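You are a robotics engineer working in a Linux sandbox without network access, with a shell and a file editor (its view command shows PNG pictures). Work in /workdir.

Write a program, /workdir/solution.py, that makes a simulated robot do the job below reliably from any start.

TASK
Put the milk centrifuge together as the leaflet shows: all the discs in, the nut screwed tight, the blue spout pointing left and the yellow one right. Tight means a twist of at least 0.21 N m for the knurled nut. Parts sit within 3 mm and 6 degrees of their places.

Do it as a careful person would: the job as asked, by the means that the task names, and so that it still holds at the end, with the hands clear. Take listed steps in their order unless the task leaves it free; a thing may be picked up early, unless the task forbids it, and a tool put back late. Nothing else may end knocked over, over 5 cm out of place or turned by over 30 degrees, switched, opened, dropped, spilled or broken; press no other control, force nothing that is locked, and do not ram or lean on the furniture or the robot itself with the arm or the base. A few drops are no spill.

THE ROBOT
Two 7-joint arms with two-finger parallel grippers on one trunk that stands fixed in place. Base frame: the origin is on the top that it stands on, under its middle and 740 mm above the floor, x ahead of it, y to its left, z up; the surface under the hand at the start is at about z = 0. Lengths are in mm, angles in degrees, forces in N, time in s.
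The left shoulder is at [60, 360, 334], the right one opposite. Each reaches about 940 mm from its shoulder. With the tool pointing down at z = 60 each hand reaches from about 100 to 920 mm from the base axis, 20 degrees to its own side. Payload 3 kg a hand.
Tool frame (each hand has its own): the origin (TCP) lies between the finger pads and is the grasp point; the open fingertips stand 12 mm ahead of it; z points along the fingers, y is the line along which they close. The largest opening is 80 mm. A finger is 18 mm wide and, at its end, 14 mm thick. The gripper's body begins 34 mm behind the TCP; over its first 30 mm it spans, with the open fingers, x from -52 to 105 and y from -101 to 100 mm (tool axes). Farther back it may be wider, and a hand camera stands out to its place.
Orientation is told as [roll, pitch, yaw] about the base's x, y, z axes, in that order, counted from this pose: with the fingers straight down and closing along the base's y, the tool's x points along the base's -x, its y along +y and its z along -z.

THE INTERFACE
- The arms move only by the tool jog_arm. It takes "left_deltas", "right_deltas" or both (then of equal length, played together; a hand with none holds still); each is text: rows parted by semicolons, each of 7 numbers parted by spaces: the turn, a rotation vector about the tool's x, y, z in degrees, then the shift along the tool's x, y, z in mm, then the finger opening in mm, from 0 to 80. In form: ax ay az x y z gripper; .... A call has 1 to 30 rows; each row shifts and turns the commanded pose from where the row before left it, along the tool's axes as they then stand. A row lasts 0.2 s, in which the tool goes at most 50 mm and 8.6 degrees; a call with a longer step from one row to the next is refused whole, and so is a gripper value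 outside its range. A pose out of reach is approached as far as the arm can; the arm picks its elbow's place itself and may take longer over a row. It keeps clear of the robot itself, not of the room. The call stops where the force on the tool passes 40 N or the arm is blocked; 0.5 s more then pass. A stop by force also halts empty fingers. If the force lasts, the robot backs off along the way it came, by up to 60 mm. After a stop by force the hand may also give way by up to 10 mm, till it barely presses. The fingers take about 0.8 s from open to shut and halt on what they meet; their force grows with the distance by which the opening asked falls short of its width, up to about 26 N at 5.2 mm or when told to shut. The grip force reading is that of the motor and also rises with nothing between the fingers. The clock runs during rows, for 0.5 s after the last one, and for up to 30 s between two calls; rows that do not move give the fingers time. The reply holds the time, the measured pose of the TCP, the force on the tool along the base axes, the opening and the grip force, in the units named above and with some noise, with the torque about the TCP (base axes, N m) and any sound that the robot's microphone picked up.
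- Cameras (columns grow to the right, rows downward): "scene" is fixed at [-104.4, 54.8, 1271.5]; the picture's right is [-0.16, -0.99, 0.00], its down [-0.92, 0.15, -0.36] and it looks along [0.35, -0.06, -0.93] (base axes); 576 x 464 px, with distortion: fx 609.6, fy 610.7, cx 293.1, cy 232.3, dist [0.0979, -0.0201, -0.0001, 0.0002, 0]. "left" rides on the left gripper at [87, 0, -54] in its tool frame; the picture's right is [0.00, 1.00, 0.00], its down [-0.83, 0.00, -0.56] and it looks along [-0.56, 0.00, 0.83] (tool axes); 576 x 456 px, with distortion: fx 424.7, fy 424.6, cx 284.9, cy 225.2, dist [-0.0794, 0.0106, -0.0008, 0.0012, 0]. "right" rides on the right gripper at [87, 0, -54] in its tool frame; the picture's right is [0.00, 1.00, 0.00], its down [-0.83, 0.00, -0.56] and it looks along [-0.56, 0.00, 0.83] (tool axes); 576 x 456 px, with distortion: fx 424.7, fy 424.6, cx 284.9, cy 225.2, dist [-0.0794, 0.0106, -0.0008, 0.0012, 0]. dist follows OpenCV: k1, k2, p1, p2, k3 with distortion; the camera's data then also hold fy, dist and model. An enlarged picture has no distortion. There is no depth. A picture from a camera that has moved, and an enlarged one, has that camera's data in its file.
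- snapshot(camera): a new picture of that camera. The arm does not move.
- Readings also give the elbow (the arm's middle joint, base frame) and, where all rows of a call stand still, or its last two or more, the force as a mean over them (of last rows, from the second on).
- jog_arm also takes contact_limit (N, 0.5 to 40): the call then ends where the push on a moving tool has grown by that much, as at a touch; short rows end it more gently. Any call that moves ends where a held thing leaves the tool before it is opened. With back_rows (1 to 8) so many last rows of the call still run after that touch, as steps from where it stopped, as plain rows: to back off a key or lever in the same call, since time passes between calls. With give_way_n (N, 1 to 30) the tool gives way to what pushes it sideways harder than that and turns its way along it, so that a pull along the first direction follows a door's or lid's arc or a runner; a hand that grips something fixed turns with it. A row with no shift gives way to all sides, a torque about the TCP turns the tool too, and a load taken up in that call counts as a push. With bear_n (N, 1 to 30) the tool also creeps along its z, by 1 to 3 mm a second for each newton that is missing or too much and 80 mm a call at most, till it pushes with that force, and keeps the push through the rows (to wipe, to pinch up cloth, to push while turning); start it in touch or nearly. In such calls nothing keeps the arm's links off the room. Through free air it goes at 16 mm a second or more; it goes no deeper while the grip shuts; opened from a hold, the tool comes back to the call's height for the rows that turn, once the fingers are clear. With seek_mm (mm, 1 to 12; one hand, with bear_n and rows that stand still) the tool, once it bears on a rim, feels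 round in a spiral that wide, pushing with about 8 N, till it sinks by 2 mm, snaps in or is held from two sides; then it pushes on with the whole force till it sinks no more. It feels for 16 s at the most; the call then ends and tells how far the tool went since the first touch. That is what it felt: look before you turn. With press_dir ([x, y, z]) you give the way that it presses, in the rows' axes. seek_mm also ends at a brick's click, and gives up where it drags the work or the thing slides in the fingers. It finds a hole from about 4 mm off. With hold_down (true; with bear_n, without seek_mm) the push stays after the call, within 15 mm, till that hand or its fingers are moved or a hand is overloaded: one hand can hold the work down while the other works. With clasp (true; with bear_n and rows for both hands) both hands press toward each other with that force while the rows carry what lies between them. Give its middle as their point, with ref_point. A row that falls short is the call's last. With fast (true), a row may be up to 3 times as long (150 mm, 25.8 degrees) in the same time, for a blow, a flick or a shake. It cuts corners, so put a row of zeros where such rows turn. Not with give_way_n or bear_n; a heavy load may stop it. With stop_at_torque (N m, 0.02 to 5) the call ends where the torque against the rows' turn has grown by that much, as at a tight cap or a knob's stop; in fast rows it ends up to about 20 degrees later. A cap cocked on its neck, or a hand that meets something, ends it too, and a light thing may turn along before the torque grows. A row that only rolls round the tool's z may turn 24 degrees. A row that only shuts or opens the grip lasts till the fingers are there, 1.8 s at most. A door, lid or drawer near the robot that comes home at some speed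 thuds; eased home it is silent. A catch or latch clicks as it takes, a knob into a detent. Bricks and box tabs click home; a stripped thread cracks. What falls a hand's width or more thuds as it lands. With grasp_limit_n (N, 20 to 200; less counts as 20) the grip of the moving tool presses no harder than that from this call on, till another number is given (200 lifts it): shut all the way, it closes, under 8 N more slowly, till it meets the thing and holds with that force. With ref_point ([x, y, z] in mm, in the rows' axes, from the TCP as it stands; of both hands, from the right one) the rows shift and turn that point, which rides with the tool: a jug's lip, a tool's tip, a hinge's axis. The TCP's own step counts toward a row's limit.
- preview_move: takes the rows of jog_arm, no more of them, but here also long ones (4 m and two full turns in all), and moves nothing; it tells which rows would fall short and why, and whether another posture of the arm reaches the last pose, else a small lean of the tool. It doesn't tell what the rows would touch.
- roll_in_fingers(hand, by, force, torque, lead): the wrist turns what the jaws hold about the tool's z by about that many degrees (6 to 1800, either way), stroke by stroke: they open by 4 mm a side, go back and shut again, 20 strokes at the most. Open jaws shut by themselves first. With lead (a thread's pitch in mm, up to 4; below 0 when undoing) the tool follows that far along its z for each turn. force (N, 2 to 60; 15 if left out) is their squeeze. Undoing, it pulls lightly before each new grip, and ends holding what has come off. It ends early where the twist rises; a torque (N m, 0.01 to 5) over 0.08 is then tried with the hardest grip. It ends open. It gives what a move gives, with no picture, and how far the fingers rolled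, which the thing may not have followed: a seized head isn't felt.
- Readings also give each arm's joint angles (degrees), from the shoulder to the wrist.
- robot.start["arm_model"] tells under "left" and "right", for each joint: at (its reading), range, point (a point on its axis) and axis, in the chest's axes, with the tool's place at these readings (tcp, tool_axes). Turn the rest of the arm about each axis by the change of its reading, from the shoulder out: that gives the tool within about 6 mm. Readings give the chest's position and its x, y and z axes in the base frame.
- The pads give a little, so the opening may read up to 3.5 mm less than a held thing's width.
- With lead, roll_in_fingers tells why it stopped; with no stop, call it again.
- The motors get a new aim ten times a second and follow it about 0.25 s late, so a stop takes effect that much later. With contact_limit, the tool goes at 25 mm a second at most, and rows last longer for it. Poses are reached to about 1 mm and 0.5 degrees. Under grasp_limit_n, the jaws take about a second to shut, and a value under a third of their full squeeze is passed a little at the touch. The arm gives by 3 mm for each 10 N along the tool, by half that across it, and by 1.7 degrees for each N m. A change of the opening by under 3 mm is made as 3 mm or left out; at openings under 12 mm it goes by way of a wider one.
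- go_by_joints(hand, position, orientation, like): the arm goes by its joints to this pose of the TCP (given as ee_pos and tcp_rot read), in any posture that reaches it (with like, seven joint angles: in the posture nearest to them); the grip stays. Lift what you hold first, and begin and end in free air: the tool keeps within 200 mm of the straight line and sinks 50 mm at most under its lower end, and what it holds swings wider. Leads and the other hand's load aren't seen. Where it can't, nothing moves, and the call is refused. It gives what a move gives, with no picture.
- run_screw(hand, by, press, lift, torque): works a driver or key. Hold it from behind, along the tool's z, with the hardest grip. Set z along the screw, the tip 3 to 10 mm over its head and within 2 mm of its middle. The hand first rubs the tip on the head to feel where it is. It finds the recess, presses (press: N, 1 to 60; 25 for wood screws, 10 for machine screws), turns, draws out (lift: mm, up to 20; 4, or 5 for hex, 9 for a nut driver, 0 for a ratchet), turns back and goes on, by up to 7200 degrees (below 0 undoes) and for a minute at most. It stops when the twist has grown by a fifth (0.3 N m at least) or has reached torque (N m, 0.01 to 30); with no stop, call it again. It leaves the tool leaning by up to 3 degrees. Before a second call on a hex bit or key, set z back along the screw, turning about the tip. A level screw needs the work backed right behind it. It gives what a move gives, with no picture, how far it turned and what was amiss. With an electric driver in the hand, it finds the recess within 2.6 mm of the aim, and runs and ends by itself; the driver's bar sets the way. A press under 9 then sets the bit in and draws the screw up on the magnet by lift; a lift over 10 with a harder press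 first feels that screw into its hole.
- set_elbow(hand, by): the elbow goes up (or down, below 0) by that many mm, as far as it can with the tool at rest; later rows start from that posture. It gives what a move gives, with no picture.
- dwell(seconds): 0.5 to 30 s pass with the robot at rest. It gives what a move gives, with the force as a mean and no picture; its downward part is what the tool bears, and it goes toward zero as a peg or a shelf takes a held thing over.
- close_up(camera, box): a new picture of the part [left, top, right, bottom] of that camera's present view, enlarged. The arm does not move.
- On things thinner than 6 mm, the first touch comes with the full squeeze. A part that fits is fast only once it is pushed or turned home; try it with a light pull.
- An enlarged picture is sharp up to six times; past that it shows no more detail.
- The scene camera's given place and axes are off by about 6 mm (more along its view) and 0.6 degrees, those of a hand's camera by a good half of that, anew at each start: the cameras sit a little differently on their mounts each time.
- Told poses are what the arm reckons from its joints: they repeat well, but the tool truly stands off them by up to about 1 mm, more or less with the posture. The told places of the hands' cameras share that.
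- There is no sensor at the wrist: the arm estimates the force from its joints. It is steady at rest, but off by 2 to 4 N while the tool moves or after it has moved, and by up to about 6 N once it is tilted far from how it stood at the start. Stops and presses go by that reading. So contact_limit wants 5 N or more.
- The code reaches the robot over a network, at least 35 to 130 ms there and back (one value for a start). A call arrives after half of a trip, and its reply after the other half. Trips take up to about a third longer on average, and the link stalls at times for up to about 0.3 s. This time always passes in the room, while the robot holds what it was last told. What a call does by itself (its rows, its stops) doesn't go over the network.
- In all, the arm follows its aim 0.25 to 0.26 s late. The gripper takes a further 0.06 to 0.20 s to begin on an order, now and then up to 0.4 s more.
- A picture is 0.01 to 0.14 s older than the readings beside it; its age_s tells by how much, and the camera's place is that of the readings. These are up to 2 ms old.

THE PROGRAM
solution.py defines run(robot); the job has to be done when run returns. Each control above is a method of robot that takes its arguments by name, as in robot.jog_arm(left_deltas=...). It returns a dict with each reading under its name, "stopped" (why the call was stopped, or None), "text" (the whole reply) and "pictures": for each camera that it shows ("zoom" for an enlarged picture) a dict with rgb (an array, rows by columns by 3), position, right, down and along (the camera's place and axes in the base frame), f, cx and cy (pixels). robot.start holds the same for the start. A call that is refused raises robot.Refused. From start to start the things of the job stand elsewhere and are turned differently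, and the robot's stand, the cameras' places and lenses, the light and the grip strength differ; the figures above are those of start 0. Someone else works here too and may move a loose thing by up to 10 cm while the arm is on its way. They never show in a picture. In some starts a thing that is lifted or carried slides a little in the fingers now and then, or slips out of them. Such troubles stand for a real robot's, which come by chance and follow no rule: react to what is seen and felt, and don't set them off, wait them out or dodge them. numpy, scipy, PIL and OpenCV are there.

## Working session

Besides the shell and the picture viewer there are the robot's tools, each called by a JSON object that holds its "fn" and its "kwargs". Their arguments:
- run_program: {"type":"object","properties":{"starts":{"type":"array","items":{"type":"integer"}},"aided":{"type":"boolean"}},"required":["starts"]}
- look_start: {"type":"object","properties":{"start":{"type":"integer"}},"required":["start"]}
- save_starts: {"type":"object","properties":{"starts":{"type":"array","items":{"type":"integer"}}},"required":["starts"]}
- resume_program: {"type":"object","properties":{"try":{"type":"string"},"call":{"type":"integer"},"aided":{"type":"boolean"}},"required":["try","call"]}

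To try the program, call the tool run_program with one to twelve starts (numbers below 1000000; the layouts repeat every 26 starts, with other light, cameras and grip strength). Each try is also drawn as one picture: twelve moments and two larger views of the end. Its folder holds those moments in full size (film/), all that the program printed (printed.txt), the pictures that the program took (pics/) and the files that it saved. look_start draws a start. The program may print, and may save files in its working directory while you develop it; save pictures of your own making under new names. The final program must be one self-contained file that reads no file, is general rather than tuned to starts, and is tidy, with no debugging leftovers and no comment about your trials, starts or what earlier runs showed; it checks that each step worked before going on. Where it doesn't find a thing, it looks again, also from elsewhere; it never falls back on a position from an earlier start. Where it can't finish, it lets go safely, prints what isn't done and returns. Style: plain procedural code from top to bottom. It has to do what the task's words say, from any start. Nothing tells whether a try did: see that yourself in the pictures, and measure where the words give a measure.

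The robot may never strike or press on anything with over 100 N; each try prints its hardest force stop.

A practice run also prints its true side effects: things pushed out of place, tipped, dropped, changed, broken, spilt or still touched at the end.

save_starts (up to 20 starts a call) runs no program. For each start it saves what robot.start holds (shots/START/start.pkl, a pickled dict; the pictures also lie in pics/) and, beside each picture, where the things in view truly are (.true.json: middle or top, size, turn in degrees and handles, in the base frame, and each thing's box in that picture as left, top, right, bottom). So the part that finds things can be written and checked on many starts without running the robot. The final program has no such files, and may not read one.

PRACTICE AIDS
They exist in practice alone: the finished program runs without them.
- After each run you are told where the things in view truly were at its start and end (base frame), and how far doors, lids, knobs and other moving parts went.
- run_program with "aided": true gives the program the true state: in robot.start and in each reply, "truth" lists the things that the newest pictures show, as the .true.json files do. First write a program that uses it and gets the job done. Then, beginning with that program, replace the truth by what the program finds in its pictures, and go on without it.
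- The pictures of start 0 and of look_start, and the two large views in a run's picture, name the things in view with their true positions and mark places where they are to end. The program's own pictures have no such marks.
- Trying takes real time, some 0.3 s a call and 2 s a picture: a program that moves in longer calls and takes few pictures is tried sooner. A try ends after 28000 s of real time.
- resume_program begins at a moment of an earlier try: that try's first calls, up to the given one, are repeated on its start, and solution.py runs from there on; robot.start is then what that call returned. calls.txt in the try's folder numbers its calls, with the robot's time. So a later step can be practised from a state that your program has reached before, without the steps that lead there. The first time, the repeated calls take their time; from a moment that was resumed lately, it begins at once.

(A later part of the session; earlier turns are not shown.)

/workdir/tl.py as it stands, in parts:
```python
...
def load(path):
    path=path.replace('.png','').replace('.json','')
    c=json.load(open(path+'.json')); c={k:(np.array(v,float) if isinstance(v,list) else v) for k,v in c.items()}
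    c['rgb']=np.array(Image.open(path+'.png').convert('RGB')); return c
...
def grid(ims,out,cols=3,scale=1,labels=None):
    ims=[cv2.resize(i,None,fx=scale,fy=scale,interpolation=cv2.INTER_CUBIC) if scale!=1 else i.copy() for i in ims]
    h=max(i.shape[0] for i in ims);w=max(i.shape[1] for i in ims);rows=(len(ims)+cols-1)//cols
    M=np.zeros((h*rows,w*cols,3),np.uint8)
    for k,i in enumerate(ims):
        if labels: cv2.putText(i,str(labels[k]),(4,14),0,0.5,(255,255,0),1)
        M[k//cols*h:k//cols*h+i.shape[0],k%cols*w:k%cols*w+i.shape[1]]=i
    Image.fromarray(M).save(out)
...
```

```bash
cd /workdir; cat src/g_task.py src/z_dev.py; cat off.py show.py
```

```text
# ---------------------------------------------------------------- getting to know the place

def look_down(hand, place, height):
    """A view from straight above the place, or None if the hand cannot get there."""
    options = []
    for yaw in range(-120, 121, 30):
        R = pointing(yaw, 34)
        ease, q = best_posture(hand, [pose([*place, height] - R @ now.mounts[hand][:3, 3], R)], obstacles())
        options.append((ease - 0.15 * abs(yaw), q))
    for ease, q in sorted(options, key=lambda option: -option[0])[:2]:
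        if ease > -np.inf:
            try:
                rest(OTHER[hand])
                travel(hand, q)
                return look(hand)
            except Setback as trouble:
                note(trouble)
    return None


def find_machine():
    for hand, y in (('left', 0), ('right', -100), ('left', 200), ('right', -300)):
        view = look_down(hand, (320, y), 520)
        if view is not None:
            now.table[hand] = table_colour([view])
            for T in proposals([view], 'machine')[:3]:
                T, support = locate([view], 'machine', T, (3, 3, 4, 0, 0, 0))
                if support > 0.2 and colour_share([view], PARTS['machine'], T, patch_points(PARTS['machine'])) > 0.5:
                    return raised(T, -T[2, 3])
    raise Setback('the machine is not to be seen')


def calibrate(hand):
    """Finds how the hand's camera sits, from views of the machine with the hand turned about."""
    rest(OTHER[hand])
    facing = np.degrees(np.arctan2(*(now.machine[:3, 3] - MIRROR[hand] @ SHOULDER)[1::-1]))
    views = []
    for choices in ([(330, 0, 20), (300, 0, 25), (300, 30, 20), (300, -30, 20)],
                    [(235, yaw, 0) for yaw in (-105, -90, -70, -50)],
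                    [(235, 0, 0)],
                    [(235, yaw, 0) for yaw in (105, 90, 70, 50)]):
        for height, yaw, pitch in choices:
            T = pose(now.machine[:3, 3] + height * Z, pointing(facing + yaw, pitch))
            ease, q = best_posture(hand, [T], obstacles())
            if ease > 5:
                travel(hand, q)
                views.append(look(hand))
                break
    sightings = [locate([view], 'machine', now.machine, (6, 6, 4, 0, 0, 0))[0][:3, 3] for view in views]
    middle = np.mean(sightings, 0) * (1, 1, 0)
    x, support = match(views, PARTS['machine'],
                       lambda x, view: np.linalg.inv(view.told @ nudge(x)) @ pose(middle + [x[6], x[7], 0]),
                       (3, 3, 3, 0.3, 0.3, 0.3, 2, 2))
    note('calibrated', hand, len(views), x, support, middle[:2] + x[6:])
    if len(views) < 3 or support < 0.25:
        raise Setback('the %s camera could not be calibrated' % hand)
    now.corrections[hand] = nudge(x)
    now.machine[:2, 3] = middle[:2] + x[6:]
    return views


def machine_yaw(views):
    """The way that the machine is turned, from the bolts in its foot."""
    yaws = np.arange(-30, 30.1, 0.5)
    bright = np.zeros(len(yaws))
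    for view in views:
        bolts = now.machine[:3, 3] + 62 * heading(yaws[:, None] + (45, 135, 225, 315)) + 12 * Z
        places = pixels(view, apply(np.linalg.inv(eye_of(view)), bolts))
        red = cv2.GaussianBlur(view.rgb[..., 0] * view.free, (0, 0), 2)
        bright += sample(red, places).sum(1)
    return yaws[bright.argmax()]


def box(T, low, high):
    """The six planes (normal, distance) round a box."""
    normals = np.vstack([T[:3, :3].T, -T[:3, :3].T])
    return np.column_stack([normals, np.concatenate([high, -np.array(low)]) + normals @ T[:3, 3]])


def wooden_things(views):
    """The solids and posts of the peg board and of the block."""
    wood = (colour_chart(views, 'wood', np.array([10 * Z])) > 0.5).astype(np.uint8)
    wood = cv2.morphologyEx(wood, cv2.MORPH_OPEN, np.ones((3, 3)))
    solids, posts = [], []
    for contour in cv2.findContours(wood, cv2.RETR_EXTERNAL, cv2.CHAIN_APPROX_NONE)[0]:
        middle, size, yaw = cv2.minAreaRect(contour)
        T, half = pose([*(CHART_CORNER + CELL * np.array(middle)), 0], turn(2, yaw)), CELL * np.array(size) / 2
        if half.min() > 18 and in_the_open(T):
            note('wood', T[:2, 3], 2 * half, yaw)
            solids.append(box(T, [*-half, -50], [*half, 10]))
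            counts = np.maximum(np.round(half / 41), 1)
            posts += [(*apply(T, (x, y, 0))[:2], 17, 36) for x in 82 * (np.arange(counts[0]) - counts[0] / 2 + 0.5)
                      for y in 82 * (np.arange(counts[1]) - counts[1] / 2 + 0.5)]
    return solids, posts


def survey():
    """Calibrates the cameras, and finds the machine, the parts and all that is in the way."""
    walls = [np.array([[-1.0, 0, 0, -860]]), np.array([[0.0, 1, 0, -600]])]
    now.solids = walls + [box(np.eye(4), (560, -600, 0), (860, 600, 290))]
    now.fixtures = np.array([(310, y, 90, 170) for y in (-200, -100, 0, 100)], float)
    for hand in HANDS:
        jog(hand, raised(tool(hand), np.clip(450 - tool(hand)[2, 3], 0, 150)))
    now.machine = find_machine()
    x, y, _ = now.machine[:3, 3]
    walls[1][0, 3] = y - 710
    now.fixtures = np.array([(x, y, 70, 85), (x, y, 10, 160)])
    views, near_views = [], []
    for hand, side in zip(HANDS, (1, -1)):
        near_views += calibrate(hand)
        own = [look_down(hand, (ahead, y + side * aside), 520)
               for ahead, aside in ((290, 150), (560, 150), (560, 430), (290, 430))]
        own = [view for view in own if view is not None]
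        now.table[hand] = table_colour(own or near_views[-3:])
        views += own
    now.machine[:3, :3] = turn(2, machine_yaw(near_views))
    now.leaflet, support = locate(views, 'leaflet', pose([x + 292, y - 8, 0]), (15, 15, 0, 0, 0, 1.5))
    note('machine yaw', yaw_of(now.machine), 'leaflet', now.leaflet[:2, 3], support)
    face = PARTS['leaflet'].bars[0].pose
    tent = np.vstack([box(now.leaflet, (-3, -213, 0), (200, 213, 272)),
                      box(now.leaflet @ face, (-200, -300, -300), (200, 300, 3))[2]])
    solids, pegs = wooden_things(views)
    now.solids = walls + [tent] + solids
    body = [(0, 0, 70, 12), (0, 0, 54, 72), (-48, -18, 17, 55), (-48, 0, 17, 55), (-48, 18, 17, 55)]
    cord = [(ahead, 0, 9, top) for ahead, top in ((60, 32), (75, 30), (90, 24), (105, 14), (120, 10), (135, 10), (150, 10))]
    now.fixtures = np.array([(*apply(now.machine, (a, b, 0))[:2], r, top) for a, b, r, top in body + cord] + pegs)
    now.stack = [Record(name='machine', pose=now.machine)]
    now.loose = find(views, ORDER, [])
    note('found', [(thing.name, *thing.pose[:3, 3].round().tolist(), round(float(thing.score), 2)) for thing in now.loose])


# ---------------------------------------------------------------- picking up

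HOVER = 65


def seat_of(name):
    """Where the next part of that name belongs."""
    height = HANDLING[name].seat + 3.3 * sum(thing.name == name for thing in now.stack)
    yaw = yaw_of(now.machine) + (-90 if name == 'yellow spout' else 90)
    return pose(now.machine[:3, 3] + height * Z, turn(2, yaw))


def grips(name):
    """The ways to hold a part, each as the part's pose in the tool's frame."""
    how = HANDLING[name]
    for side in (1, -1) if how.out else (1,):
        for yaw in (0, 180) if name == 'tap' else range(0, 360, 15):
            R = turn(2, yaw)
            place = R @ (0, side * how.out, how.height)
            if 'spout' not in name or abs(wrap(yaw + side * 90)) > 35:
                yield np.linalg.inv(pose(place, R @ turn(0, -side * how.lean) @ pointing(0, 42 * (name == 'ring'))))


def lowest(name, grip, seat):
    """The lowest height of a held part's foot at which the hand is clear of the machine."""
    if name == 'ring':
        return seat[2, 3] + 1.5
    if name == 'blue spout':
        return 133 - apply(np.linalg.inv(grip), FINGER_AHEAD * Z)[2]
    return 127 - np.linalg.inv(grip)[2, 3]


def placing(hand, name, grip):
    """The easiest way to bring a held part to its seat: the ease, the posture over it and the seat."""
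    options = []
    for yaw in {'tap': (0, 180), 'blue spout': (0,), 'yellow spout': (0,)}.get(name, range(0, 360, 30)):
        seat = seat_of(name) @ pose(0 * Z, turn(2, yaw))
        low = raised(seat, max(lowest(name, grip, seat) - seat[2, 3], 0)) @ np.linalg.inv(grip)
        high = raised(seat, max(HANDLING[name].entry, 158) + 30 - seat[2, 3]) @ np.linalg.inv(grip)
        options.append((*best_posture(hand, [high, low], obstacles(now.stack)), seat))
    return max(options, key=lambda option: option[0])


def finger_room(thing, T):
    """The gap between the open fingers at T and whatever is not the thing."""
    balls = finger_balls(HANDLING[thing.name].opening)
    middles = apply(T, balls[:, :3])
    under = (middles[:, 2] - balls[:, 3]).min() + 2
    return min(room_gap(middles, balls[:, 3], obstacles([thing])), 10 * under if under < 0 else 99)


def pick_plans(thing):
    """Ways to pick a thing up, best first."""
    plans, places = [], {}
    for grip in grips(thing.name):
        T = thing.pose @ np.linalg.inv(grip)
        room = finger_room(thing, T)
        for hand in HANDS:
            if length(T[:3, 3] - MIRROR[hand] @ SHOULDER) > 900:
                continue
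            ease, q = max((best_posture(hand, [raised(T, hover), T], obstacles([thing])) for hover in (HOVER,)),
                          key=lambda option: option[0])
            if ease == -np.inf:
                continue
            kind = (hand, len(plans) if PARTS[thing.name].bars else round(grip[1, 3]))
            if kind not in places:
                places[kind] = placing(hand, thing.name, grip)[0]
            ease += 0.5 * places[kind] + 2 * min(room, 8) + 10 * min(room, 0)
            plans.append(Record(hand=hand, grip=grip, posture=q, ease=ease, room=room))
    return sorted((plan for plan in plans if plan.ease > -np.inf), key=lambda plan: -plan.ease)


def measure(view, thing, spread):
    """Measures a loose thing anew from close by; says whether it is there."""
    part = PARTS[thing.name]
    lying = 'disc' in thing.name and thing.pose[2, 3] < ON_PEG - 5
    T, support = locate([view], thing.name, thing.pose,
                        (spread, spread, 1, 2 * lying, 2 * lying, 3 * bool(part.bars)))
    note('measured', thing.name, T[:3, 3], (T - thing.pose)[:3, 3], 'tilt', tilt_of(T), support)
    remember(view, thing.name, T)
    if support > 0.2:
        thing.pose = T
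    return support > 0.2


def check_grip(view):
    """Measures how the held part sits in the fingers."""
    held = now.held
    guess = view.tool @ held.grip
    T, support = locate([view], held.name, guess, (1.5, 1, 1.5, 1.5, 3, 2 * bool(PARTS[held.name].bars)),
                        axes=view.tool[:3, :3], pivot=np.linalg.inv(held.grip)[:3, 3])
    change = np.linalg.inv(view.tool) @ T @ np.linalg.inv(held.grip)
    note('in hand', held.name, change[:3, 3], spin_of(change[:3, :3]), support, width(held.hand))
    remember(view, held.name, T)
    held.grip = np.linalg.inv(view.tool) @ T


def pick(thing):
    how = HANDLING[thing.name]
    plan = pick_plans(thing)[0]
    hand = plan.hand
    note('pick', thing.name, hand, plan.posture, plan.ease, plan.room)
    rest(OTHER[hand])
    travel(hand, plan.posture)
    if not measure(look(hand), thing, 3):
        raise Setback('the %s is not where it was' % thing.name)
    now.opening[hand] = how.opening
    clear = PARTS[thing.name].height + FINGER_AHEAD + 5 - how.height
    jog(hand, raised(thing.pose @ np.linalg.inv(plan.grip), clear))
    measure(look(hand), thing, 1)
    goal = thing.pose @ np.linalg.inv(plan.grip)
    settle(hand, raised(goal, clear))
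    stopped = jog(hand, raised(goal, 3), 4, contact_limit=9) or jog(hand, goal, 1, contact_limit=6)
    note('down', bool(stopped), (tool(hand) - goal)[:3, 3], now.reading[hand + '_force'])
    grip = np.linalg.inv(tool(hand)) @ thing.pose
    set_fingers(hand, 0)
    note('shut', width(hand), now.reading[hand + '_grip_force'], now.reading[hand + '_force'])
    now.held = Record(name=thing.name, hand=hand, grip=grip)
    now.loose = [other for other in now.loose if other is not thing]
    jog(hand, raised(tool(hand), 22), 4)
    jog(hand, raised(tool(hand), HOVER - 22), 15)
    check_grip(look(hand))


# ---------------------------------------------------------------- putting in place

def stack_covers():
    return [(PARTS[thing.name], thing.pose) for thing in now.stack]


def place():
    held = now.held
    hand, name, how = held.hand, held.name, HANDLING[held.name]
    ease, q, seat = placing(hand, name, held.grip)
    note('place', name, q, ease)
    travel(hand, q)
    check_grip(look(hand))

    def at(height):
        return raised(seat, height - seat[2, 3]) @ np.linalg.inv(held.grip)

    floor = lowest(name, held.grip, seat)
    settle(hand, at(max(how.entry + 4, floor + 4, 162 if name in ('base', 'hood') else 0)))
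    check_grip(look(hand))
    end = max(floor, how.entry - 4 if name == 'nut' else seat[2, 3] - 3)
    stopped = jog(hand, at(end), 2, contact_limit=9)
    T = tool(hand) @ held.grip
    note('lowered', bool(stopped), T[:3, 3] - seat[:3, 3], 'end', end, now.reading[hand + '_force'])
    check_grip(look(hand))
    if name == 'nut':
        for _ in range(3):
            reply = call('roll_in_fingers', hand=hand, by=1500, force=15, torque=0.3, lead=1.5)
            note(reply['text'][-600:], tool(hand)[:3, 3])
    set_fingers(hand, min(how.width + 8, 80))
    now.held = None
    jog(hand, raised(tool(hand), 25), 5)
    jog(hand, raised(tool(hand), 40))
    view = look(hand)
    T, support = locate([view], name, seat, (1, 1, 3, 1, 1, 3 * bool(PARTS[name].bars)), stack_covers())
    note('seated', name, T[:3, 3] - now.machine[:3, 3], tilt_of(T), yaw_of(T), support)
    remember(view, name, T)
    now.stack.append(Record(name=name, pose=raised(seat, T[2, 3] - seat[2, 3])))


def begin(robot):
    now.robot, now.reading, now.dice = robot, dict(robot.start), np.random.default_rng(0)
    now.limits = np.array(robot.start['arm_model']['right']['range'], float)
    now.mounts = {hand: np.linalg.inv(tool(hand)) @ told_pose(robot.start['pictures'][hand]) for hand in HANDS}
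    now.corrections = {hand: np.eye(4) for hand in HANDS}
    now.opening = {hand: 80 for hand in HANDS}
    now.table, now.loose, now.stack, now.held = {}, [], [], None


def assemble(name):
    pick(next(thing for thing in now.loose if thing.name == name))
    place()


def run(robot):
    begin(robot)
    survey()
    for name in ORDER:
        assemble(name)
    for hand in HANDS:
        rest(hand)


# ---------------------------------------------------------------- development only
import pickle, time, os, traceback
np.set_printoptions(precision=1, suppress=True, linewidth=200)
LOG = []
CALLS = [0]


def note(*items):
    print('%d|%.0f' % (CALLS[0], now.reading['time']), *['%.2f' % v if isinstance(v, (float, np.floating)) else v for v in items])


def remember(view, name, T):
    LOG.append(dict(call=view.call, camera=view.camera, told=view.told, name=name, pose=T, tool=view.tool, eye=eye_of(view), width=width(view.camera),
                    held=now.held and now.held.name, stack=[(t.name, t.pose) for t in now.stack]))


class Counted:
    def __init__(self, robot):
        self.robot, self.start, self.Refused = robot, robot.start, robot.Refused

    def __getattr__(self, name):
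        def counted(**kw):
            CALLS[0] += 1
            return getattr(self.robot, name)(**kw)
        return counted


plain_look = look


def look(hand):
    view = plain_look(hand)
    view.call = CALLS[0]
    return view


STATES = {}


def checkpoint():
    state = {k: v for k, v in vars(now).items() if k not in ('robot', 'options')}
    state['reading'] = {k: v for k, v in now.reading.items() if k != 'pictures'}
    STATES[CALLS[0]] = pickle.dumps(state)


plain_assemble, plain_run = assemble, run


def assemble(name):
    checkpoint()
    if len(now.stack) > STOP_AFTER:
        raise SystemExit
    note('=====', name)
    plain_assemble(name)


def run(robot):
    try:
        if RESUME:
            vars(now).update(pickle.loads(RESUME[1]))
            CALLS[0] = RESUME[0]
            now.robot = Counted(robot)
            for name in ORDER[len(now.stack) - 1:]:
                assemble(name)
            for hand in HANDS:
                rest(hand)
        else:
            plain_run(Counted(robot))
    except SystemExit:
        pass
    except Exception:
        print(traceback.format_exc()[-900:])
    pickle.dump(dict(log=LOG, states=STATES), open('log.pkl', 'wb'))
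import pickle,time,sys,json
from PIL import Image
import tl
for f in ['a_head','b_parts','c_arm','d_vision']+[a for a in ['e_survey'] if __import__('os').path.exists(f'src/{a}.py')]: exec(compile(open(f'src/{f}.py').read(),f'src/{f}.py','exec'))
np.set_printoptions(precision=2,suppress=True,linewidth=170)
now.dice=np.random.default_rng(0)
NOM=pose([86.8,-0.5,-53.7],Rotation.from_matrix(np.column_stack([(0,1,0),(-0.8269,0,-0.5623),(-0.5623,0,0.8269)])).as_matrix())
now.mounts={h:NOM for h in HANDS};now.corrections={c:np.eye(4) for c in ('left','right','scene')}
now.reading={'left_width':80,'right_width':80}
def overlay(view,items,scale=1,crop=None,covers=()):
    im=np.clip(view.rgb,0,255).astype(np.uint8)
    im=cv2.resize(im,None,fx=scale,fy=scale,interpolation=cv2.INTER_CUBIC)
    ps=[]
    for name,T in items:
        Tc=np.linalg.inv(eye_of(view))@T
        p,n=seen_edges(view,PARTS[name],Tc,covers)
        if not len(p): continue
        for u in (pixels(view,apply(Tc,p))+0.5)*scale-0.5:
            ps.append(u);cv2.circle(im,(int(round(u[0])),int(round(u[1]))),0 if scale<2 else 1,(0,255,0),-1)
    if crop and ps:
        c=(np.min(ps,0)+np.max(ps,0))/2;x0=int(np.clip(c[0]-crop/2,0,im.shape[1]-crop));y0=int(np.clip(c[1]-crop/2,0,im.shape[0]-crop));im=im[y0:y0+crop,x0:x0+crop]
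    return np.ascontiguousarray(im)
NAMES={'bowl base':'base','rubber ring':'ring','feed cone':'cone','cone disc':'disc','brass top disc':'brass disc','bowl hood':'hood','skim milk spout':'blue spout','cream spout':'yellow spout','float chamber':'chamber','red float':'float','milk bowl':'tank','tap plug':'tap'}
def truth_pose(t):
    n=NAMES.get(t['name'],t['name']);c=np.array(t['centre'],float)
    if n not in PARTS: return n,None
    if 'blue' in n: t=dict(t,yaw=t['yaw']+180)
    if 'spout' in n: c=c-28*heading(t['yaw'])
    return n,pose([c[0],c[1],c[2]-PARTS[n].height/2],turn(2,t['yaw']))
def load_survey(s):
    D=pickle.load(open(f'runs/008_start{s}/survey.pkl','rb'))
    m=[float(v) for v in open(f'runs/008_start{s}/printed.txt').read().split('machine')[1].split()[:2]]
    for h in HANDS:
        now.corrections[h]=np.eye(4)
        vs=[view_of(h,D[k]) for k in D if k.startswith('cal_'+h)]
        Ts=[locate([v],'machine',pose([*m,0]),(10,10,2,0,0,0)) for v in vs]
        M=pose(np.mean([T[:3,3] for T,q in Ts],0)*[1,1,0])
        x,q=match(vs,PARTS['machine'],lambda x,v:np.linalg.inv(v.told@nudge(x))@pose([x[6],x[7],0])@M,(3,3,3,.3,.3,.3,2,2))
        now.corrections[h]=nudge(x);M=pose([x[6],x[7],0])@M
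    return D,[view_of(k.split('_')[1],D[k]) for k in D if k.startswith('survey')],M
"""show.py run [name filter] [first call] [last call]: logged views with their fits"""
from off import *
import glob
def load_run(r):
    d=glob.glob(f'runs/{r}*/')[0];L=pickle.load(open(d+'log.pkl','rb'));return d,L
def view_at(d,e):
    cs=[int(l.split()[0]) for l in open(d+'calls.txt') if 'snapshot' in l];fs=sorted(glob.glob(d+'pics/*.png'),key=lambda f:int(f.split('/')[-1].split('_')[0]))
    c=tl.load(fs[cs.index(e['call'])-len(cs)]);h=e['camera'];now.reading[h+'_width']=e['width']
    now.corrections[h]=np.linalg.inv(told_pose(c))@e['eye'];now.mounts[h]=np.linalg.inv(e['tool'])@told_pose(c)
    return view_of(h,c)
OFF=[0]
if __name__=='__main__':
    d,L=load_run(sys.argv[1]);a=sys.argv[2:]
    es=[e for e in L['log'] if (not a or a[0]=='-' or e['name']==a[0]) and (len(a)<2 or e['call']>=int(a[1])) and (len(a)<3 or e['call']<=int(a[2]))][:12]
    tl.grid([overlay(view_at(d,e),[(e['name'],e['pose'])]) for e in es],'v/s.png',4 if len(es)>6 else 3,0.75 if len(es)>6 else 1,['%d %s'%(e['call'],e['name']) for e in es])
```

```bash
cd /workdir; ls runs start0/pics shots/0 shots/0/pics; cat tl.py; cat t11.py; cat start0/pics/000_scene.true.json 2>/dev/null | head -50; python3 -c "
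import json,glob
for f in glob.glob('shots/0/pics/*scene*.true.json'):
    d=json.load(open(f))
    for t in (d if isinstance(d,list) else d.get('things',d)): print(t)
"
```

```text
runs:
002_start0
003_start0
004_start0
005_start0
006_start0
007_start0
008_start0
008_start5
008_start7
009_start0
010_start0
011_start0
012_start0

shots/0:
pics
start.pkl

shots/0/pics:
000_left.json
000_left.png
000_left.true.json
000_right.json
000_right.png
000_right.true.json
000_scene.json
000_scene.png
000_scene.true.json

start0/pics:
000_left.json
000_left.png
000_right.json
000_right.png
000_scene.json
000_scene.png
import numpy as np, json, cv2
from PIL import Image
def load(path):
    path=path.replace('.png','').replace('.json','')
    c=json.load(open(path+'.json')); c={k:(np.array(v,float) if isinstance(v,list) else v) for k,v in c.items()}
    c['rgb']=np.array(Image.open(path+'.png').convert('RGB')); return c
def axes(c): return np.array([c['right'],c['down'],c['along']],float)
def proj(c,P):
    Q=(np.asarray(P,float)-c['position'])@axes(c).T
    x=Q[...,0]/Q[...,2];y=Q[...,1]/Q[...,2]
    if 'dist' in c:
        k1,k2,p1,p2,k3=c['dist'];r2=x*x+y*y;s=1+r2*(k1+r2*(k2+r2*k3))
        x,y=x*s+2*p1*x*y+p2*(r2+2*x*x),y*s+p1*(r2+2*y*y)+2*p2*x*y
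    return np.stack([c['cx']+c['f']*x,c['cy']+c.get('fy',c['f'])*y],-1)
def ray(c,uv):
    uv=np.asarray(uv,float);x0=(uv[...,0]-c['cx'])/c['f'];y0=(uv[...,1]-c['cy'])/c.get('fy',c['f']);x,y=x0,y0
    if 'dist' in c:
        k1,k2,p1,p2,k3=c['dist']
        for _ in range(8):
            r2=x*x+y*y;s=1+r2*(k1+r2*(k2+r2*k3))
            x,y=(x0-2*p1*x*y-p2*(r2+2*x*x))/s,(y0-p1*(r2+2*y*y)-2*p2*x*y)/s
    return np.stack([x,y,np.ones_like(x)],-1)@axes(c)
def atz(c,uv,z):
    d=ray(c,uv);return c['position']+d*((z-c['position'][2])/d[...,2])[...,None]
def grid(ims,out,cols=3,scale=1,labels=None):
    ims=[cv2.resize(i,None,fx=scale,fy=scale,interpolation=cv2.INTER_CUBIC) if scale!=1 else i.copy() for i in ims]
    h=max(i.shape[0] for i in ims);w=max(i.shape[1] for i in ims);rows=(len(ims)+cols-1)//cols
    M=np.zeros((h*rows,w*cols,3),np.uint8)
    for k,i in enumerate(ims):
        if labels: cv2.putText(i,str(labels[k]),(4,14),0,0.5,(255,255,0),1)
        M[k//cols*h:k//cols*h+i.shape[0],k%cols*w:k%cols*w+i.shape[1]]=i
    Image.fromarray(M).save(out)
from scipy.spatial.transform import Rotation as Rot
def grads(c,s=1.0):
    I=cv2.GaussianBlur(np.sqrt(c['rgb'].astype(np.float32)+8)*12,(0,0),s)
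    return cv2.Sobel(I,cv2.CV_32F,1,0,scale=1/8),cv2.Sobel(I,cv2.CV_32F,0,1,scale=1/8)
def samp(I,uv):
    sh=uv.shape[:-1];n=int(np.prod(sh));W=1024;pad=(-n)%W
    u=np.concatenate([uv.reshape(-1,2),np.zeros((pad,2))]).astype(np.float32).reshape(-1,W,2)
    o=cv2.remap(I,u,None,cv2.INTER_LINEAR)
    return o.reshape((-1,)+I.shape[2:])[:n].reshape(sh+I.shape[2:])
def circ(xy,r,z,n=90):
    a=np.linspace(0,2*np.pi,n,endpoint=False);r=np.asarray(r,float)[...,None];z=np.asarray(z,float)[...,None]
    P=np.stack(np.broadcast_arrays(xy[0]+r*np.cos(a),xy[1]+r*np.sin(a),z),-1)
    T=np.stack([-np.sin(a),np.cos(a),0*a],-1)
    return P,T
def cscore(c,g,xy,r,z,n=90,cap=8):
    P,T=circ(xy,r,z,n);uv=proj(c,P);t=proj(c,P+0.1*T)-uv;t/=np.linalg.norm(t,axis=-1,keepdims=True)
    gn=samp(g[0],uv)*t[...,1:2]-samp(g[1],uv)*t[...,0:1];gt=samp(g[0],uv)*t[...,0:1]+samp(g[1],uv)*t[...,1:2]
    m=np.maximum(np.linalg.norm(gn,axis=-1)-2*np.linalg.norm(gt,axis=-1),0)
    return (m/(m+cap)).mean(-1)
def draw(c,xy,cs,scale=1):
    im=c['rgb'].copy()
    if scale!=1: im=cv2.resize(im,None,fx=scale,fy=scale,interpolation=cv2.INTER_CUBIC)
    for r,z in cs:
        for u in (proj(c,circ(xy,r,z,60)[0])+0.5)*scale-0.5: 
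            if 0<=u[0]<im.shape[1]-1 and 0<=u[1]<im.shape[0]-1: im[int(round(u[1])),int(round(u[0]))]=(0,255,0)
    return im
def peaks(views,xy,rr,zz,step=0.25,s=1.0,n=90,top=14,xys=None):
    R,Z=np.meshgrid(np.arange(rr[0],rr[1],step),np.arange(zz[0],zz[1],step))
    S=0
    for k,c in enumerate(views):
        g=grads(c,s);S=S+np.concatenate([cscore(c,g,xy if xys is None else xys[k],R[i:i+20],Z[i:i+20],n) for i in range(0,len(R),20)])/len(views)
    from scipy.ndimage import maximum_filter
    m=(S==maximum_filter(S,size=(int(1.5/step)|1,int(0.8/step)|1)))
    idx=np.argsort(-S[m])[:top]
    return [(float(R[m][i].round(2)),float(Z[m][i].round(2)),round(float(S[m][i]),2)) for i in idx],S
def corrected(c,x):
    """x: shift and turn of the camera in its own axes"""
    A=axes(c);d=dict(c);d['position']=c['position']+np.array(x[:3])@A
    A2=Rot.from_rotvec(x[3:6],degrees=True).as_matrix().T@A
    d['right'],d['down'],d['along']=A2;return d
def edgepts(c,g,xy,r,z,w=4,n=90,thr=3):
    P,T=circ(xy,r,z,n);uv=proj(c,P);t=proj(c,P+0.1*T)-uv;t/=np.linalg.norm(t,axis=-1,keepdims=True);nr=np.stack([t[:,1],-t[:,0]],-1)
    o=np.arange(-w,w+.01,0.25);U=uv[:,None]+o[None,:,None]*nr[:,None]
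    m=np.linalg.norm(samp(g[0],U)*nr[:,None,0:1]+samp(g[1],U)*nr[:,None,1:2],axis=-1)
    k=m.argmax(1);ok=(k>0)&(k<len(o)-1)&(m.max(1)>thr)
    return np.linspace(0,2*np.pi,n,endpoint=False)[ok],U[np.arange(n),k][ok],nr[ok]
from off import *
now.limits=np.array([[-164,164],[-99,99],[-164,164],[6,174],[-164,164],[-33,179],[-209,119]],float)
O=pickle.load(open('runs/012_start0/oracle.pkl','rb'))
from collections import Counter
import re
print(Counter(re.sub(r'[-\d.,]+','',o[3])[:220] for o in O).most_common(8))
feet=np.array([(60,y,104,140) for y in (-360,360)],float)
S=[]
for hand,T,ok,t in O:
    q=postures(hand,T,np.arange(-208.,119,3))
    if not len(q): S.append((ok,None,None));continue
    m,r=arm_balls(hand,q,finger_balls(66));o=arm_balls(OTHER[hand],RESTING)
    g=np.stack([post_gaps(m[:,6:],r[6:],feet),ball_gaps(m[:,12:],r[12:],m[:,:8],r[:8]),ball_gaps(m[:,5:],r[5:],*o),post_gaps(m[:,6:],r[6:],ROBOT_POSTS[-2:]),post_gaps(m[:,12:],r[12:],np.array([(60,y,58,250) for y in (-360,360)],float))],1)
    S.append((ok,g,q))
pickle.dump(S,open('v/S.pkl','wb'))
def err(th): 
    e=[(ok,g is not None and (g-th).min(1).max()>0) for ok,g,q in S];return sum(a and not b for a,b in e),sum(b and not a for a,b in e)
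for i,rng in enumerate([range(-6,7,2),range(-10,40,5),range(0,50,5),range(0,80,10),range(10,50,5)]):
    print(i,[(v,err(np.array([0,-20,0,0,0.])*(np.arange(5)!=i)+v*(np.arange(5)==i))) for v in rng])
for (hand,T,ok,t),(_,g,q) in zip(O,S):
    r=np.hypot(T[0,3]-60,T[1,3]-360)
    if g is not None and r<175 and ok and hand=='left' and T[2,3]>50 and abs(T[1,3]-372)<10:
        k=(np.minimum(g[:,1],slack(q)*3)).argmax();print(r.round(),round(yaw_of(T)),g[k],q[k].round())
{'name': 'bowl base', 'centre': [509.0, 10.0, 28.0], 'size': [72.0, 72.0, 56.0], 'yaw': 114.0, 'tilt': 0, 'foot_top_z': [0.0, 56.0], 'box': [256, 171, 288, 200]}
{'name': 'rubber ring', 'centre': [609.0, 452.0, 4.0], 'size': [71.0, 71.0, 8.0], 'yaw': 42.0, 'tilt': 0, 'foot_top_z': [0.0, 8.0], 'box': [61, 160, 90, 189]}
{'name': 'feed cone', 'centre': [534.0, 328.0, 24.0], 'size': [56.0, 56.0, 48.0], 'yaw': -1.0, 'tilt': 0, 'foot_top_z': [0.0, 48.0], 'box': [119, 182, 144, 208]}
{'name': 'cone disc', 'centre': [215.0, 288.0, 7.0], 'size': [58.0, 58.0, 13.0], 'yaw': 165.0, 'tilt': 0, 'foot_top_z': [0.0, 13.0], 'box': [147, 318, 175, 346]}
{'name': 'cone disc', 'centre': [299.0, 231.0, 25.0], 'size': [58.0, 58.0, 13.0], 'yaw': -90.0, 'tilt': 0, 'foot_top_z': [18.0, 32.0], 'box': [169, 273, 197, 300]}
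{'name': 'cone disc', 'centre': [299.0, 149.0, 25.0], 'size': [58.0, 58.0, 13.0], 'yaw': -90.0, 'tilt': 0, 'foot_top_z': [18.0, 32.0], 'box': [208, 267, 236, 293]}
{'name': 'cone disc', 'centre': [259.0, 22.0, 11.0], 'size': [58.0, 58.0, 13.0], 'yaw': 141.0, 'tilt': 9, 'foot_top_z': [0.0, 22.0], 'box': [271, 276, 297, 304]}
{'name': 'cone disc', 'centre': [381.0, 313.0, 25.0], 'size': [58.0, 58.0, 13.0], 'yaw': -90.0, 'tilt': 0, 'foot_top_z': [18.0, 32.0], 'box': [128, 243, 155, 269]}
{'name': 'cone disc', 'centre': [381.0, 231.0, 25.0], 'size': [58.0, 58.0, 13.0], 'yaw': -90.0, 'tilt': 0, 'foot_top_z': [18.0, 32.0], 'box': [166, 237, 193, 263]}
{'name': 'cone disc', 'centre': [381.0, 149.0, 25.0], 'size': [58.0, 58.0, 13.0], 'yaw': -90.0, 'tilt': 0, 'foot_top_z': [18.0, 32.0], 'box': [204, 231, 231, 257]}
{'name': 'brass top disc', 'centre': [397.0, -3.0, 11.0], 'size': [58.0, 58.0, 22.0], 'yaw': -42.0, 'tilt': 0, 'foot_top_z': [0.0, 22.0], 'box': [272, 218, 299, 243]}
{'name': 'bowl hood', 'centre': [558.0, 218.0, 26.0], 'size': [72.0, 72.0, 52.0], 'yaw': -132.0, 'tilt': 0, 'foot_top_z': [0.0, 52.0], 'box': [161, 160, 195, 194]}
{'name': 'skim milk spout', 'centre': [207.0, -313.0, 26.0], 'size': [153.0, 97.0, 52.0], 'yaw': -69.0, 'tilt': 0, 'foot_top_z': [0.0, 52.0], 'box': [412, 254, 484, 309]}
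{'name': 'cream spout', 'centre': [205.0, -540.0, 19.0], 'size': [153.0, 97.0, 38.0], 'yaw': -143.0, 'tilt': 0, 'foot_top_z': [0.0, 38.0], 'box': [515, 239, 569, 283]}
{'name': 'float chamber', 'centre': [445.0, -184.0, 21.0], 'size': [97.0, 97.0, 42.0], 'yaw': -143.0, 'tilt': 0, 'foot_top_z': [0.0, 42.0], 'box': [340, 171, 385, 217]}
{'name': 'red float', 'centre': [616.0, -504.0, 8.0], 'size': [50.0, 50.0, 16.0], 'yaw': 138.0, 'tilt': 0, 'foot_top_z': [0.0, 16.0]}
```

View /workdir/start0/pics/000_scene.png

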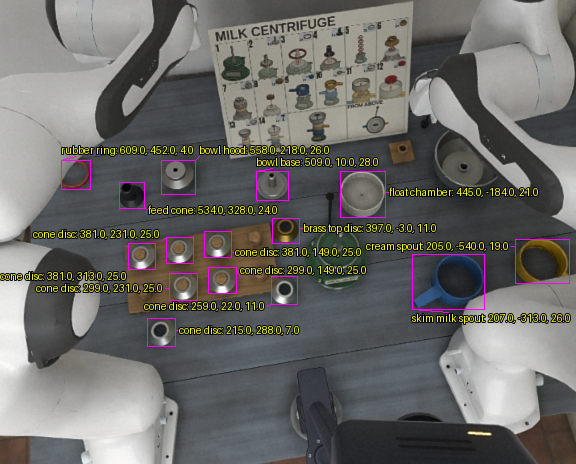

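```bash
cd /workdir; ls v | head -50; for r in runs/00[2-7]*; do echo $r; ls $r/pics | grep png | tr '\n' ' '; echo; done; cat runs/011_start0/printed.txt | tail -60
```

```text
S.pkl
a.png
b.png
c.png
s.png
runs/002_start0
000_left.png 000_right.png 000_scene.png 001_zoom.png 002_zoom.png 003_zoom.png 004_zoom.png 005_zoom.png 006_zoom.png 007_zoom.png 008_zoom.png 009_zoom.png 
runs/003_start0
000_left.png 000_right.png 000_scene.png 004_right.png 007_right.png 009_right.png 012_scene.png 
runs/004_start0
000_left.png 000_right.png 000_scene.png 004_right.png 005_zoom.png 007_right.png 008_zoom.png 011_right.png 012_zoom.png 014_right.png 015_zoom.png 017_right.png 019_zoom.png 021_right.png 022_zoom.png 025_right.png 026_zoom.png 030_zoom.png 032_zoom.png 034_zoom.png 037_zoom.png 039_zoom.png 041_zoom.png 044_zoom.png 046_zoom.png 048_zoom.png 051_zoom.png 053_zoom.png 055_zoom.png 058_zoom.png 060_zoom.png 063_zoom.png 065_zoom.png 069_left.png 070_zoom.png 072_left.png 073_zoom.png 076_left.png 077_zoom.png 079_left.png 080_zoom.png 082_left.png 083_zoom.png 086_left.png 087_zoom.png 089_left.png 090_zoom.png 094_zoom.png 096_zoom.png 099_zoom.png 101_zoom.png 103_zoom.png 106_zoom.png 108_zoom.png 110_zoom.png 113_zoom.png 115_zoom.png 117_zoom.png 120_zoom.png 122_zoom.png 124_zoom.png 126_zoom.png 129_zoom.png 
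runs/005_start0
000_left.png 000_right.png 000_scene.png 003_right.png 004_zoom.png 007_right.png 008_zoom.png 010_right.png 011_zoom.png 014_right.png 015_zoom.png 017_right.png 018_zoom.png 021_right.png 022_zoom.png 024_right.png 025_zoom.png 051_zoom.png 053_zoom.png 056_zoom.png 058_zoom.png 060_zoom.png 062_zoom.png 064_zoom.png 066_zoom.png 069_zoom.png 071_zoom.png 073_zoom.png 076_zoom.png 078_zoom.png 080_zoom.png 083_zoom.png 085_zoom.png 089_left.png 090_zoom.png 092_left.png 093_zoom.png 095_left.png 096_zoom.png 099_left.png 100_zoom.png 102_left.png 103_zoom.png 105_left.png 106_zoom.png 109_left.png 110_zoom.png 136_zoom.png 138_zoom.png 140_zoom.png 143_zoom.png 145_zoom.png 147_zoom.png 149_zoom.png 151_zoom.png 154_zoom.png 156_zoom.png 158_zoom.png 161_zoom.png 163_zoom.png 165_zoom.png 168_zoom.png 170_zoom.png 
runs/006_start0
000_left.png 000_right.png 000_scene.png 004_scene.png 008_zoom.png 012_zoom.png 015_zoom.png 019_zoom.png 023_zoom.png 026_zoom.png 030_zoom.png 034_zoom.png 038_zoom.png 043_zoom.png 049_zoom.png 057_zoom.png 059_zoom.png 063_zoom.png 065_zoom.png 072_zoom.png 076_zoom.png 079_left.png 080_scene.png 
runs/007_start0
000_left.png 000_right.png 000_scene.png 
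188|252 lowered False [-0.4 -0.1 15.7] end 117.17 [1.6, 0.7, 1.6]
189|252 in hand disc [ 0.  -0.  -0.1] [ 0.1 -0.1 -0. ] 0.43 56.90
193|256 seated disc [ -0.5  -0.4 101.4] 0.12 -60.00 0.55
193|256 ===== disc
193|256 pick disc right [62.3 39.  -0.9 98.4  0.8 42.6 16. ] 89.57 6.80
196|260 measured disc [380.3 230.5  17.6] [-0.2  0.1 -0.7] tilt 0.00 0.50
198|262 measured disc [379.9 230.3  17. ] [-0.4 -0.2 -0.6] tilt 0.00 0.55
201|266 down False [-0.3 -0.2 -0.3] [0.2, -0.6, 1.7]
202|267 shut 55.40 25.60 [-0.2, -0.5, 1.5]
205|270 in hand disc [-0.7 -0.8 -0.1] [ 0. -0.  0.] 0.60 55.40
205|270 place disc [-14.  -40.6  66.1 158.3  49.   52.6  26. ] 43.12
208|274 in hand disc [-0. -0.  0.] [ 0.  -0.1  0. ] 0.54 55.40
211|276 in hand disc [ 0.  0. -0.] [-0.2  0.  -0. ] 0.57 55.40
212|280 lowered False [-0.6  0.4 12.4] end 116.94 [1.4, -0.3, 0.6]
213|280 in hand disc [ 0.  0. -0.] [-0.1  0.1 -0. ] 0.48 55.40
217|284 seated disc [  0.   -0.1 105.5] 0.09 -60.00 0.53
217|284 ===== disc
217|284 pick disc left [ 17.6   4.1  15.  158.9  -3.6  17.2  -9. ] 90.30 6.80
222|293 measured disc [380.7 148.5  17.4] [ 0.1  0.  -0.9] tilt 0.00 0.49
224|294 measured disc [380.5 148.5  17.3] [-0.2 -0.1 -0.2] tilt 0.00 0.55
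227|298 down False [0.6 0.7 0.3] [-0.4, -0.3, -1.2]
228|300 shut 55.40 25.60 [-0.4, -0.4, -1.1]
231|302 in hand disc [0.1 0.2 0. ] [-0.1  0.1  0. ] 0.56 55.40
231|302 place disc [ 29.3   8.   32.2 131.6  -6.3  41.8  -9. ] 54.98
235|307 in hand disc [ 0. -0. -0.] [-0.1  0.1 -0. ] 0.50 55.40
238|309 in hand disc [ 0.1 -0.  -0. ] [ 0.1  0.  -0. ] 0.50 55.40
239|313 lowered False [-0.  -0.3  8.6] end 116.17 [-1.4, 0.9, 0.3]
240|313 in hand disc [-0.1 -0.   0. ] [ 0.1 -0.2  0. ] 0.50 55.40
244|318 seated disc [  0.4  -0.7 108.8] 0.21 -30.00 0.58
244|318 ===== disc
244|318 pick disc right [ 46.6  47.2  34.   97.4 -33.5  46.9  51. ] 59.86 6.00
248|325 refused right [ 12.4   9.9  20.7 101.1 -17.3  75.1  18.2] [ 46.6  47.2  34.   97.4 -33.5  46.9  51. ]
250|327 refused right [ 29.5  28.2  27.3  99.4 -25.2  60.9  34.6] [ 46.6  47.2  34.   97.4 -33.5  46.9  51. ]
252|329 refused right [ 39.6  37.2  28.9  98.3 -28.1  53.8  42. ] [ 46.6  47.2  34.   97.4 -33.5  46.9  51. ]
253|329 right hand would fall short: row 5, 6 (row 5: the arm would meet the robot's body; short by 3.0 mm and 0.0 degrees; no clear posture reaches the last pose from here; it does with the tool turned by [0.0, 30.0, 0.0] degrees about the base axes)
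255|329 refused right [ 39.6  37.2  28.9  98.3 -28.1  53.8  42. ] [ 46.6  47.2  34.   97.4 -33.5  46.9  51. ]
257|330 refused right [ 44.6  41.5  29.6  98.  -29.   49.8  45.3] [ 46.6  47.2  34.   97.4 -33.5  46.9  51. ]
259|331 refused right [ 47.   43.6  30.   97.9 -29.2  47.9  46.8] [ 46.6  47.2  34.   97.4 -33.5  46.9  51. ]
260|331 right hand would fall short: row 1, 2 (row 1: the arm would meet the robot's body; short by 9.0 mm and 0.0 degrees; no clear posture reaches the last pose from here; it does with the tool turned by [0.0, 30.0, 0.0] degrees about the base axes)
262|331 refused right [ 47.   43.6  30.   97.9 -29.2  47.9  46.8] [ 46.6  47.2  34.   97.4 -33.5  46.9  51. ]
263|331 refused right [ 47.   43.6  30.   97.9 -29.2  47.9  46.8] [ 46.8  45.4  32.   97.6 -31.4  47.4  48.9]
265|333 refused right [ 47.7  44.1  30.   97.8 -29.3  47.5  47.2] [ 46.8  45.4  32.   97.6 -31.4  47.4  48.9]
266|333 right hand would fall short: row 1 (row 1: the arm would meet the robot's body; short by 11.0 mm and 1.0 degrees; no clear posture reaches the last pose from here; it does with the tool turned by [0.0, 15.0, 0.0] degrees about the base axes)
Traceback (most recent call last):
  File "solution.py", line 1281, in run
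    assemble(name)
    ~~~~~~~~^^^^^^
  File "solution.py", line 1271, in assemble
    plain_assemble(name)
    ~~~~~~~~~~~~~~^^^^^^
  File "solution.py", line 1205, in assemble
    pick(next(thing for thing in now.loose if thing.name == name))
    ~~~~^^^^^^^^^^^^^^^^^^^^^^^^^^^^^^^^^^^^^^^^^^^^^^^^^^^^^^^^^^
  File "solution.py", line 1134, in pick
    travel(hand, plan.posture)
    ~~~~~~^^^^^^^^^^^^^^^^^^^^
  File "solution.py", line 892, in travel
    raise Setback('the %s arm finds no way' % hand)
<run_path>.Setback: the right arm finds no way
```

```bash
cd /workdir; python3 -c "
import tl,numpy as np,glob
from PIL import Image
fs=sorted(glob.glob('runs/003_start0/pics/00[4-9]_right.png'))+['runs/002_start0/pics/00%d_zoom.png'%k for k in (1,2,3)]
tl.grid([np.array(Image.open(f).convert('RGB')) for f in fs],'v/a.png',3,1,[f[-14:] for f in fs])
"; cat mont.py
```

```text
import sys
from PIL import Image
def mont(files,out,cols=2,scale=1.0):
    ims=[Image.open(f).convert('RGB') for f in files]
    ims=[i.resize((int(i.width*scale),int(i.height*scale)),Image.LANCZOS) for i in ims]
    w=max(i.width for i in ims);h=max(i.height for i in ims)
    rows=(len(ims)+cols-1)//cols
    M=Image.new('RGB',(w*cols,h*rows))
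    for k,i in enumerate(ims): M.paste(i,((k%cols)*w,(k//cols)*h))
    M.save(out)
if __name__=='__main__':
    mont(sys.argv[4:],sys.argv[1],int(sys.argv[2]),float(sys.argv[3]))
```

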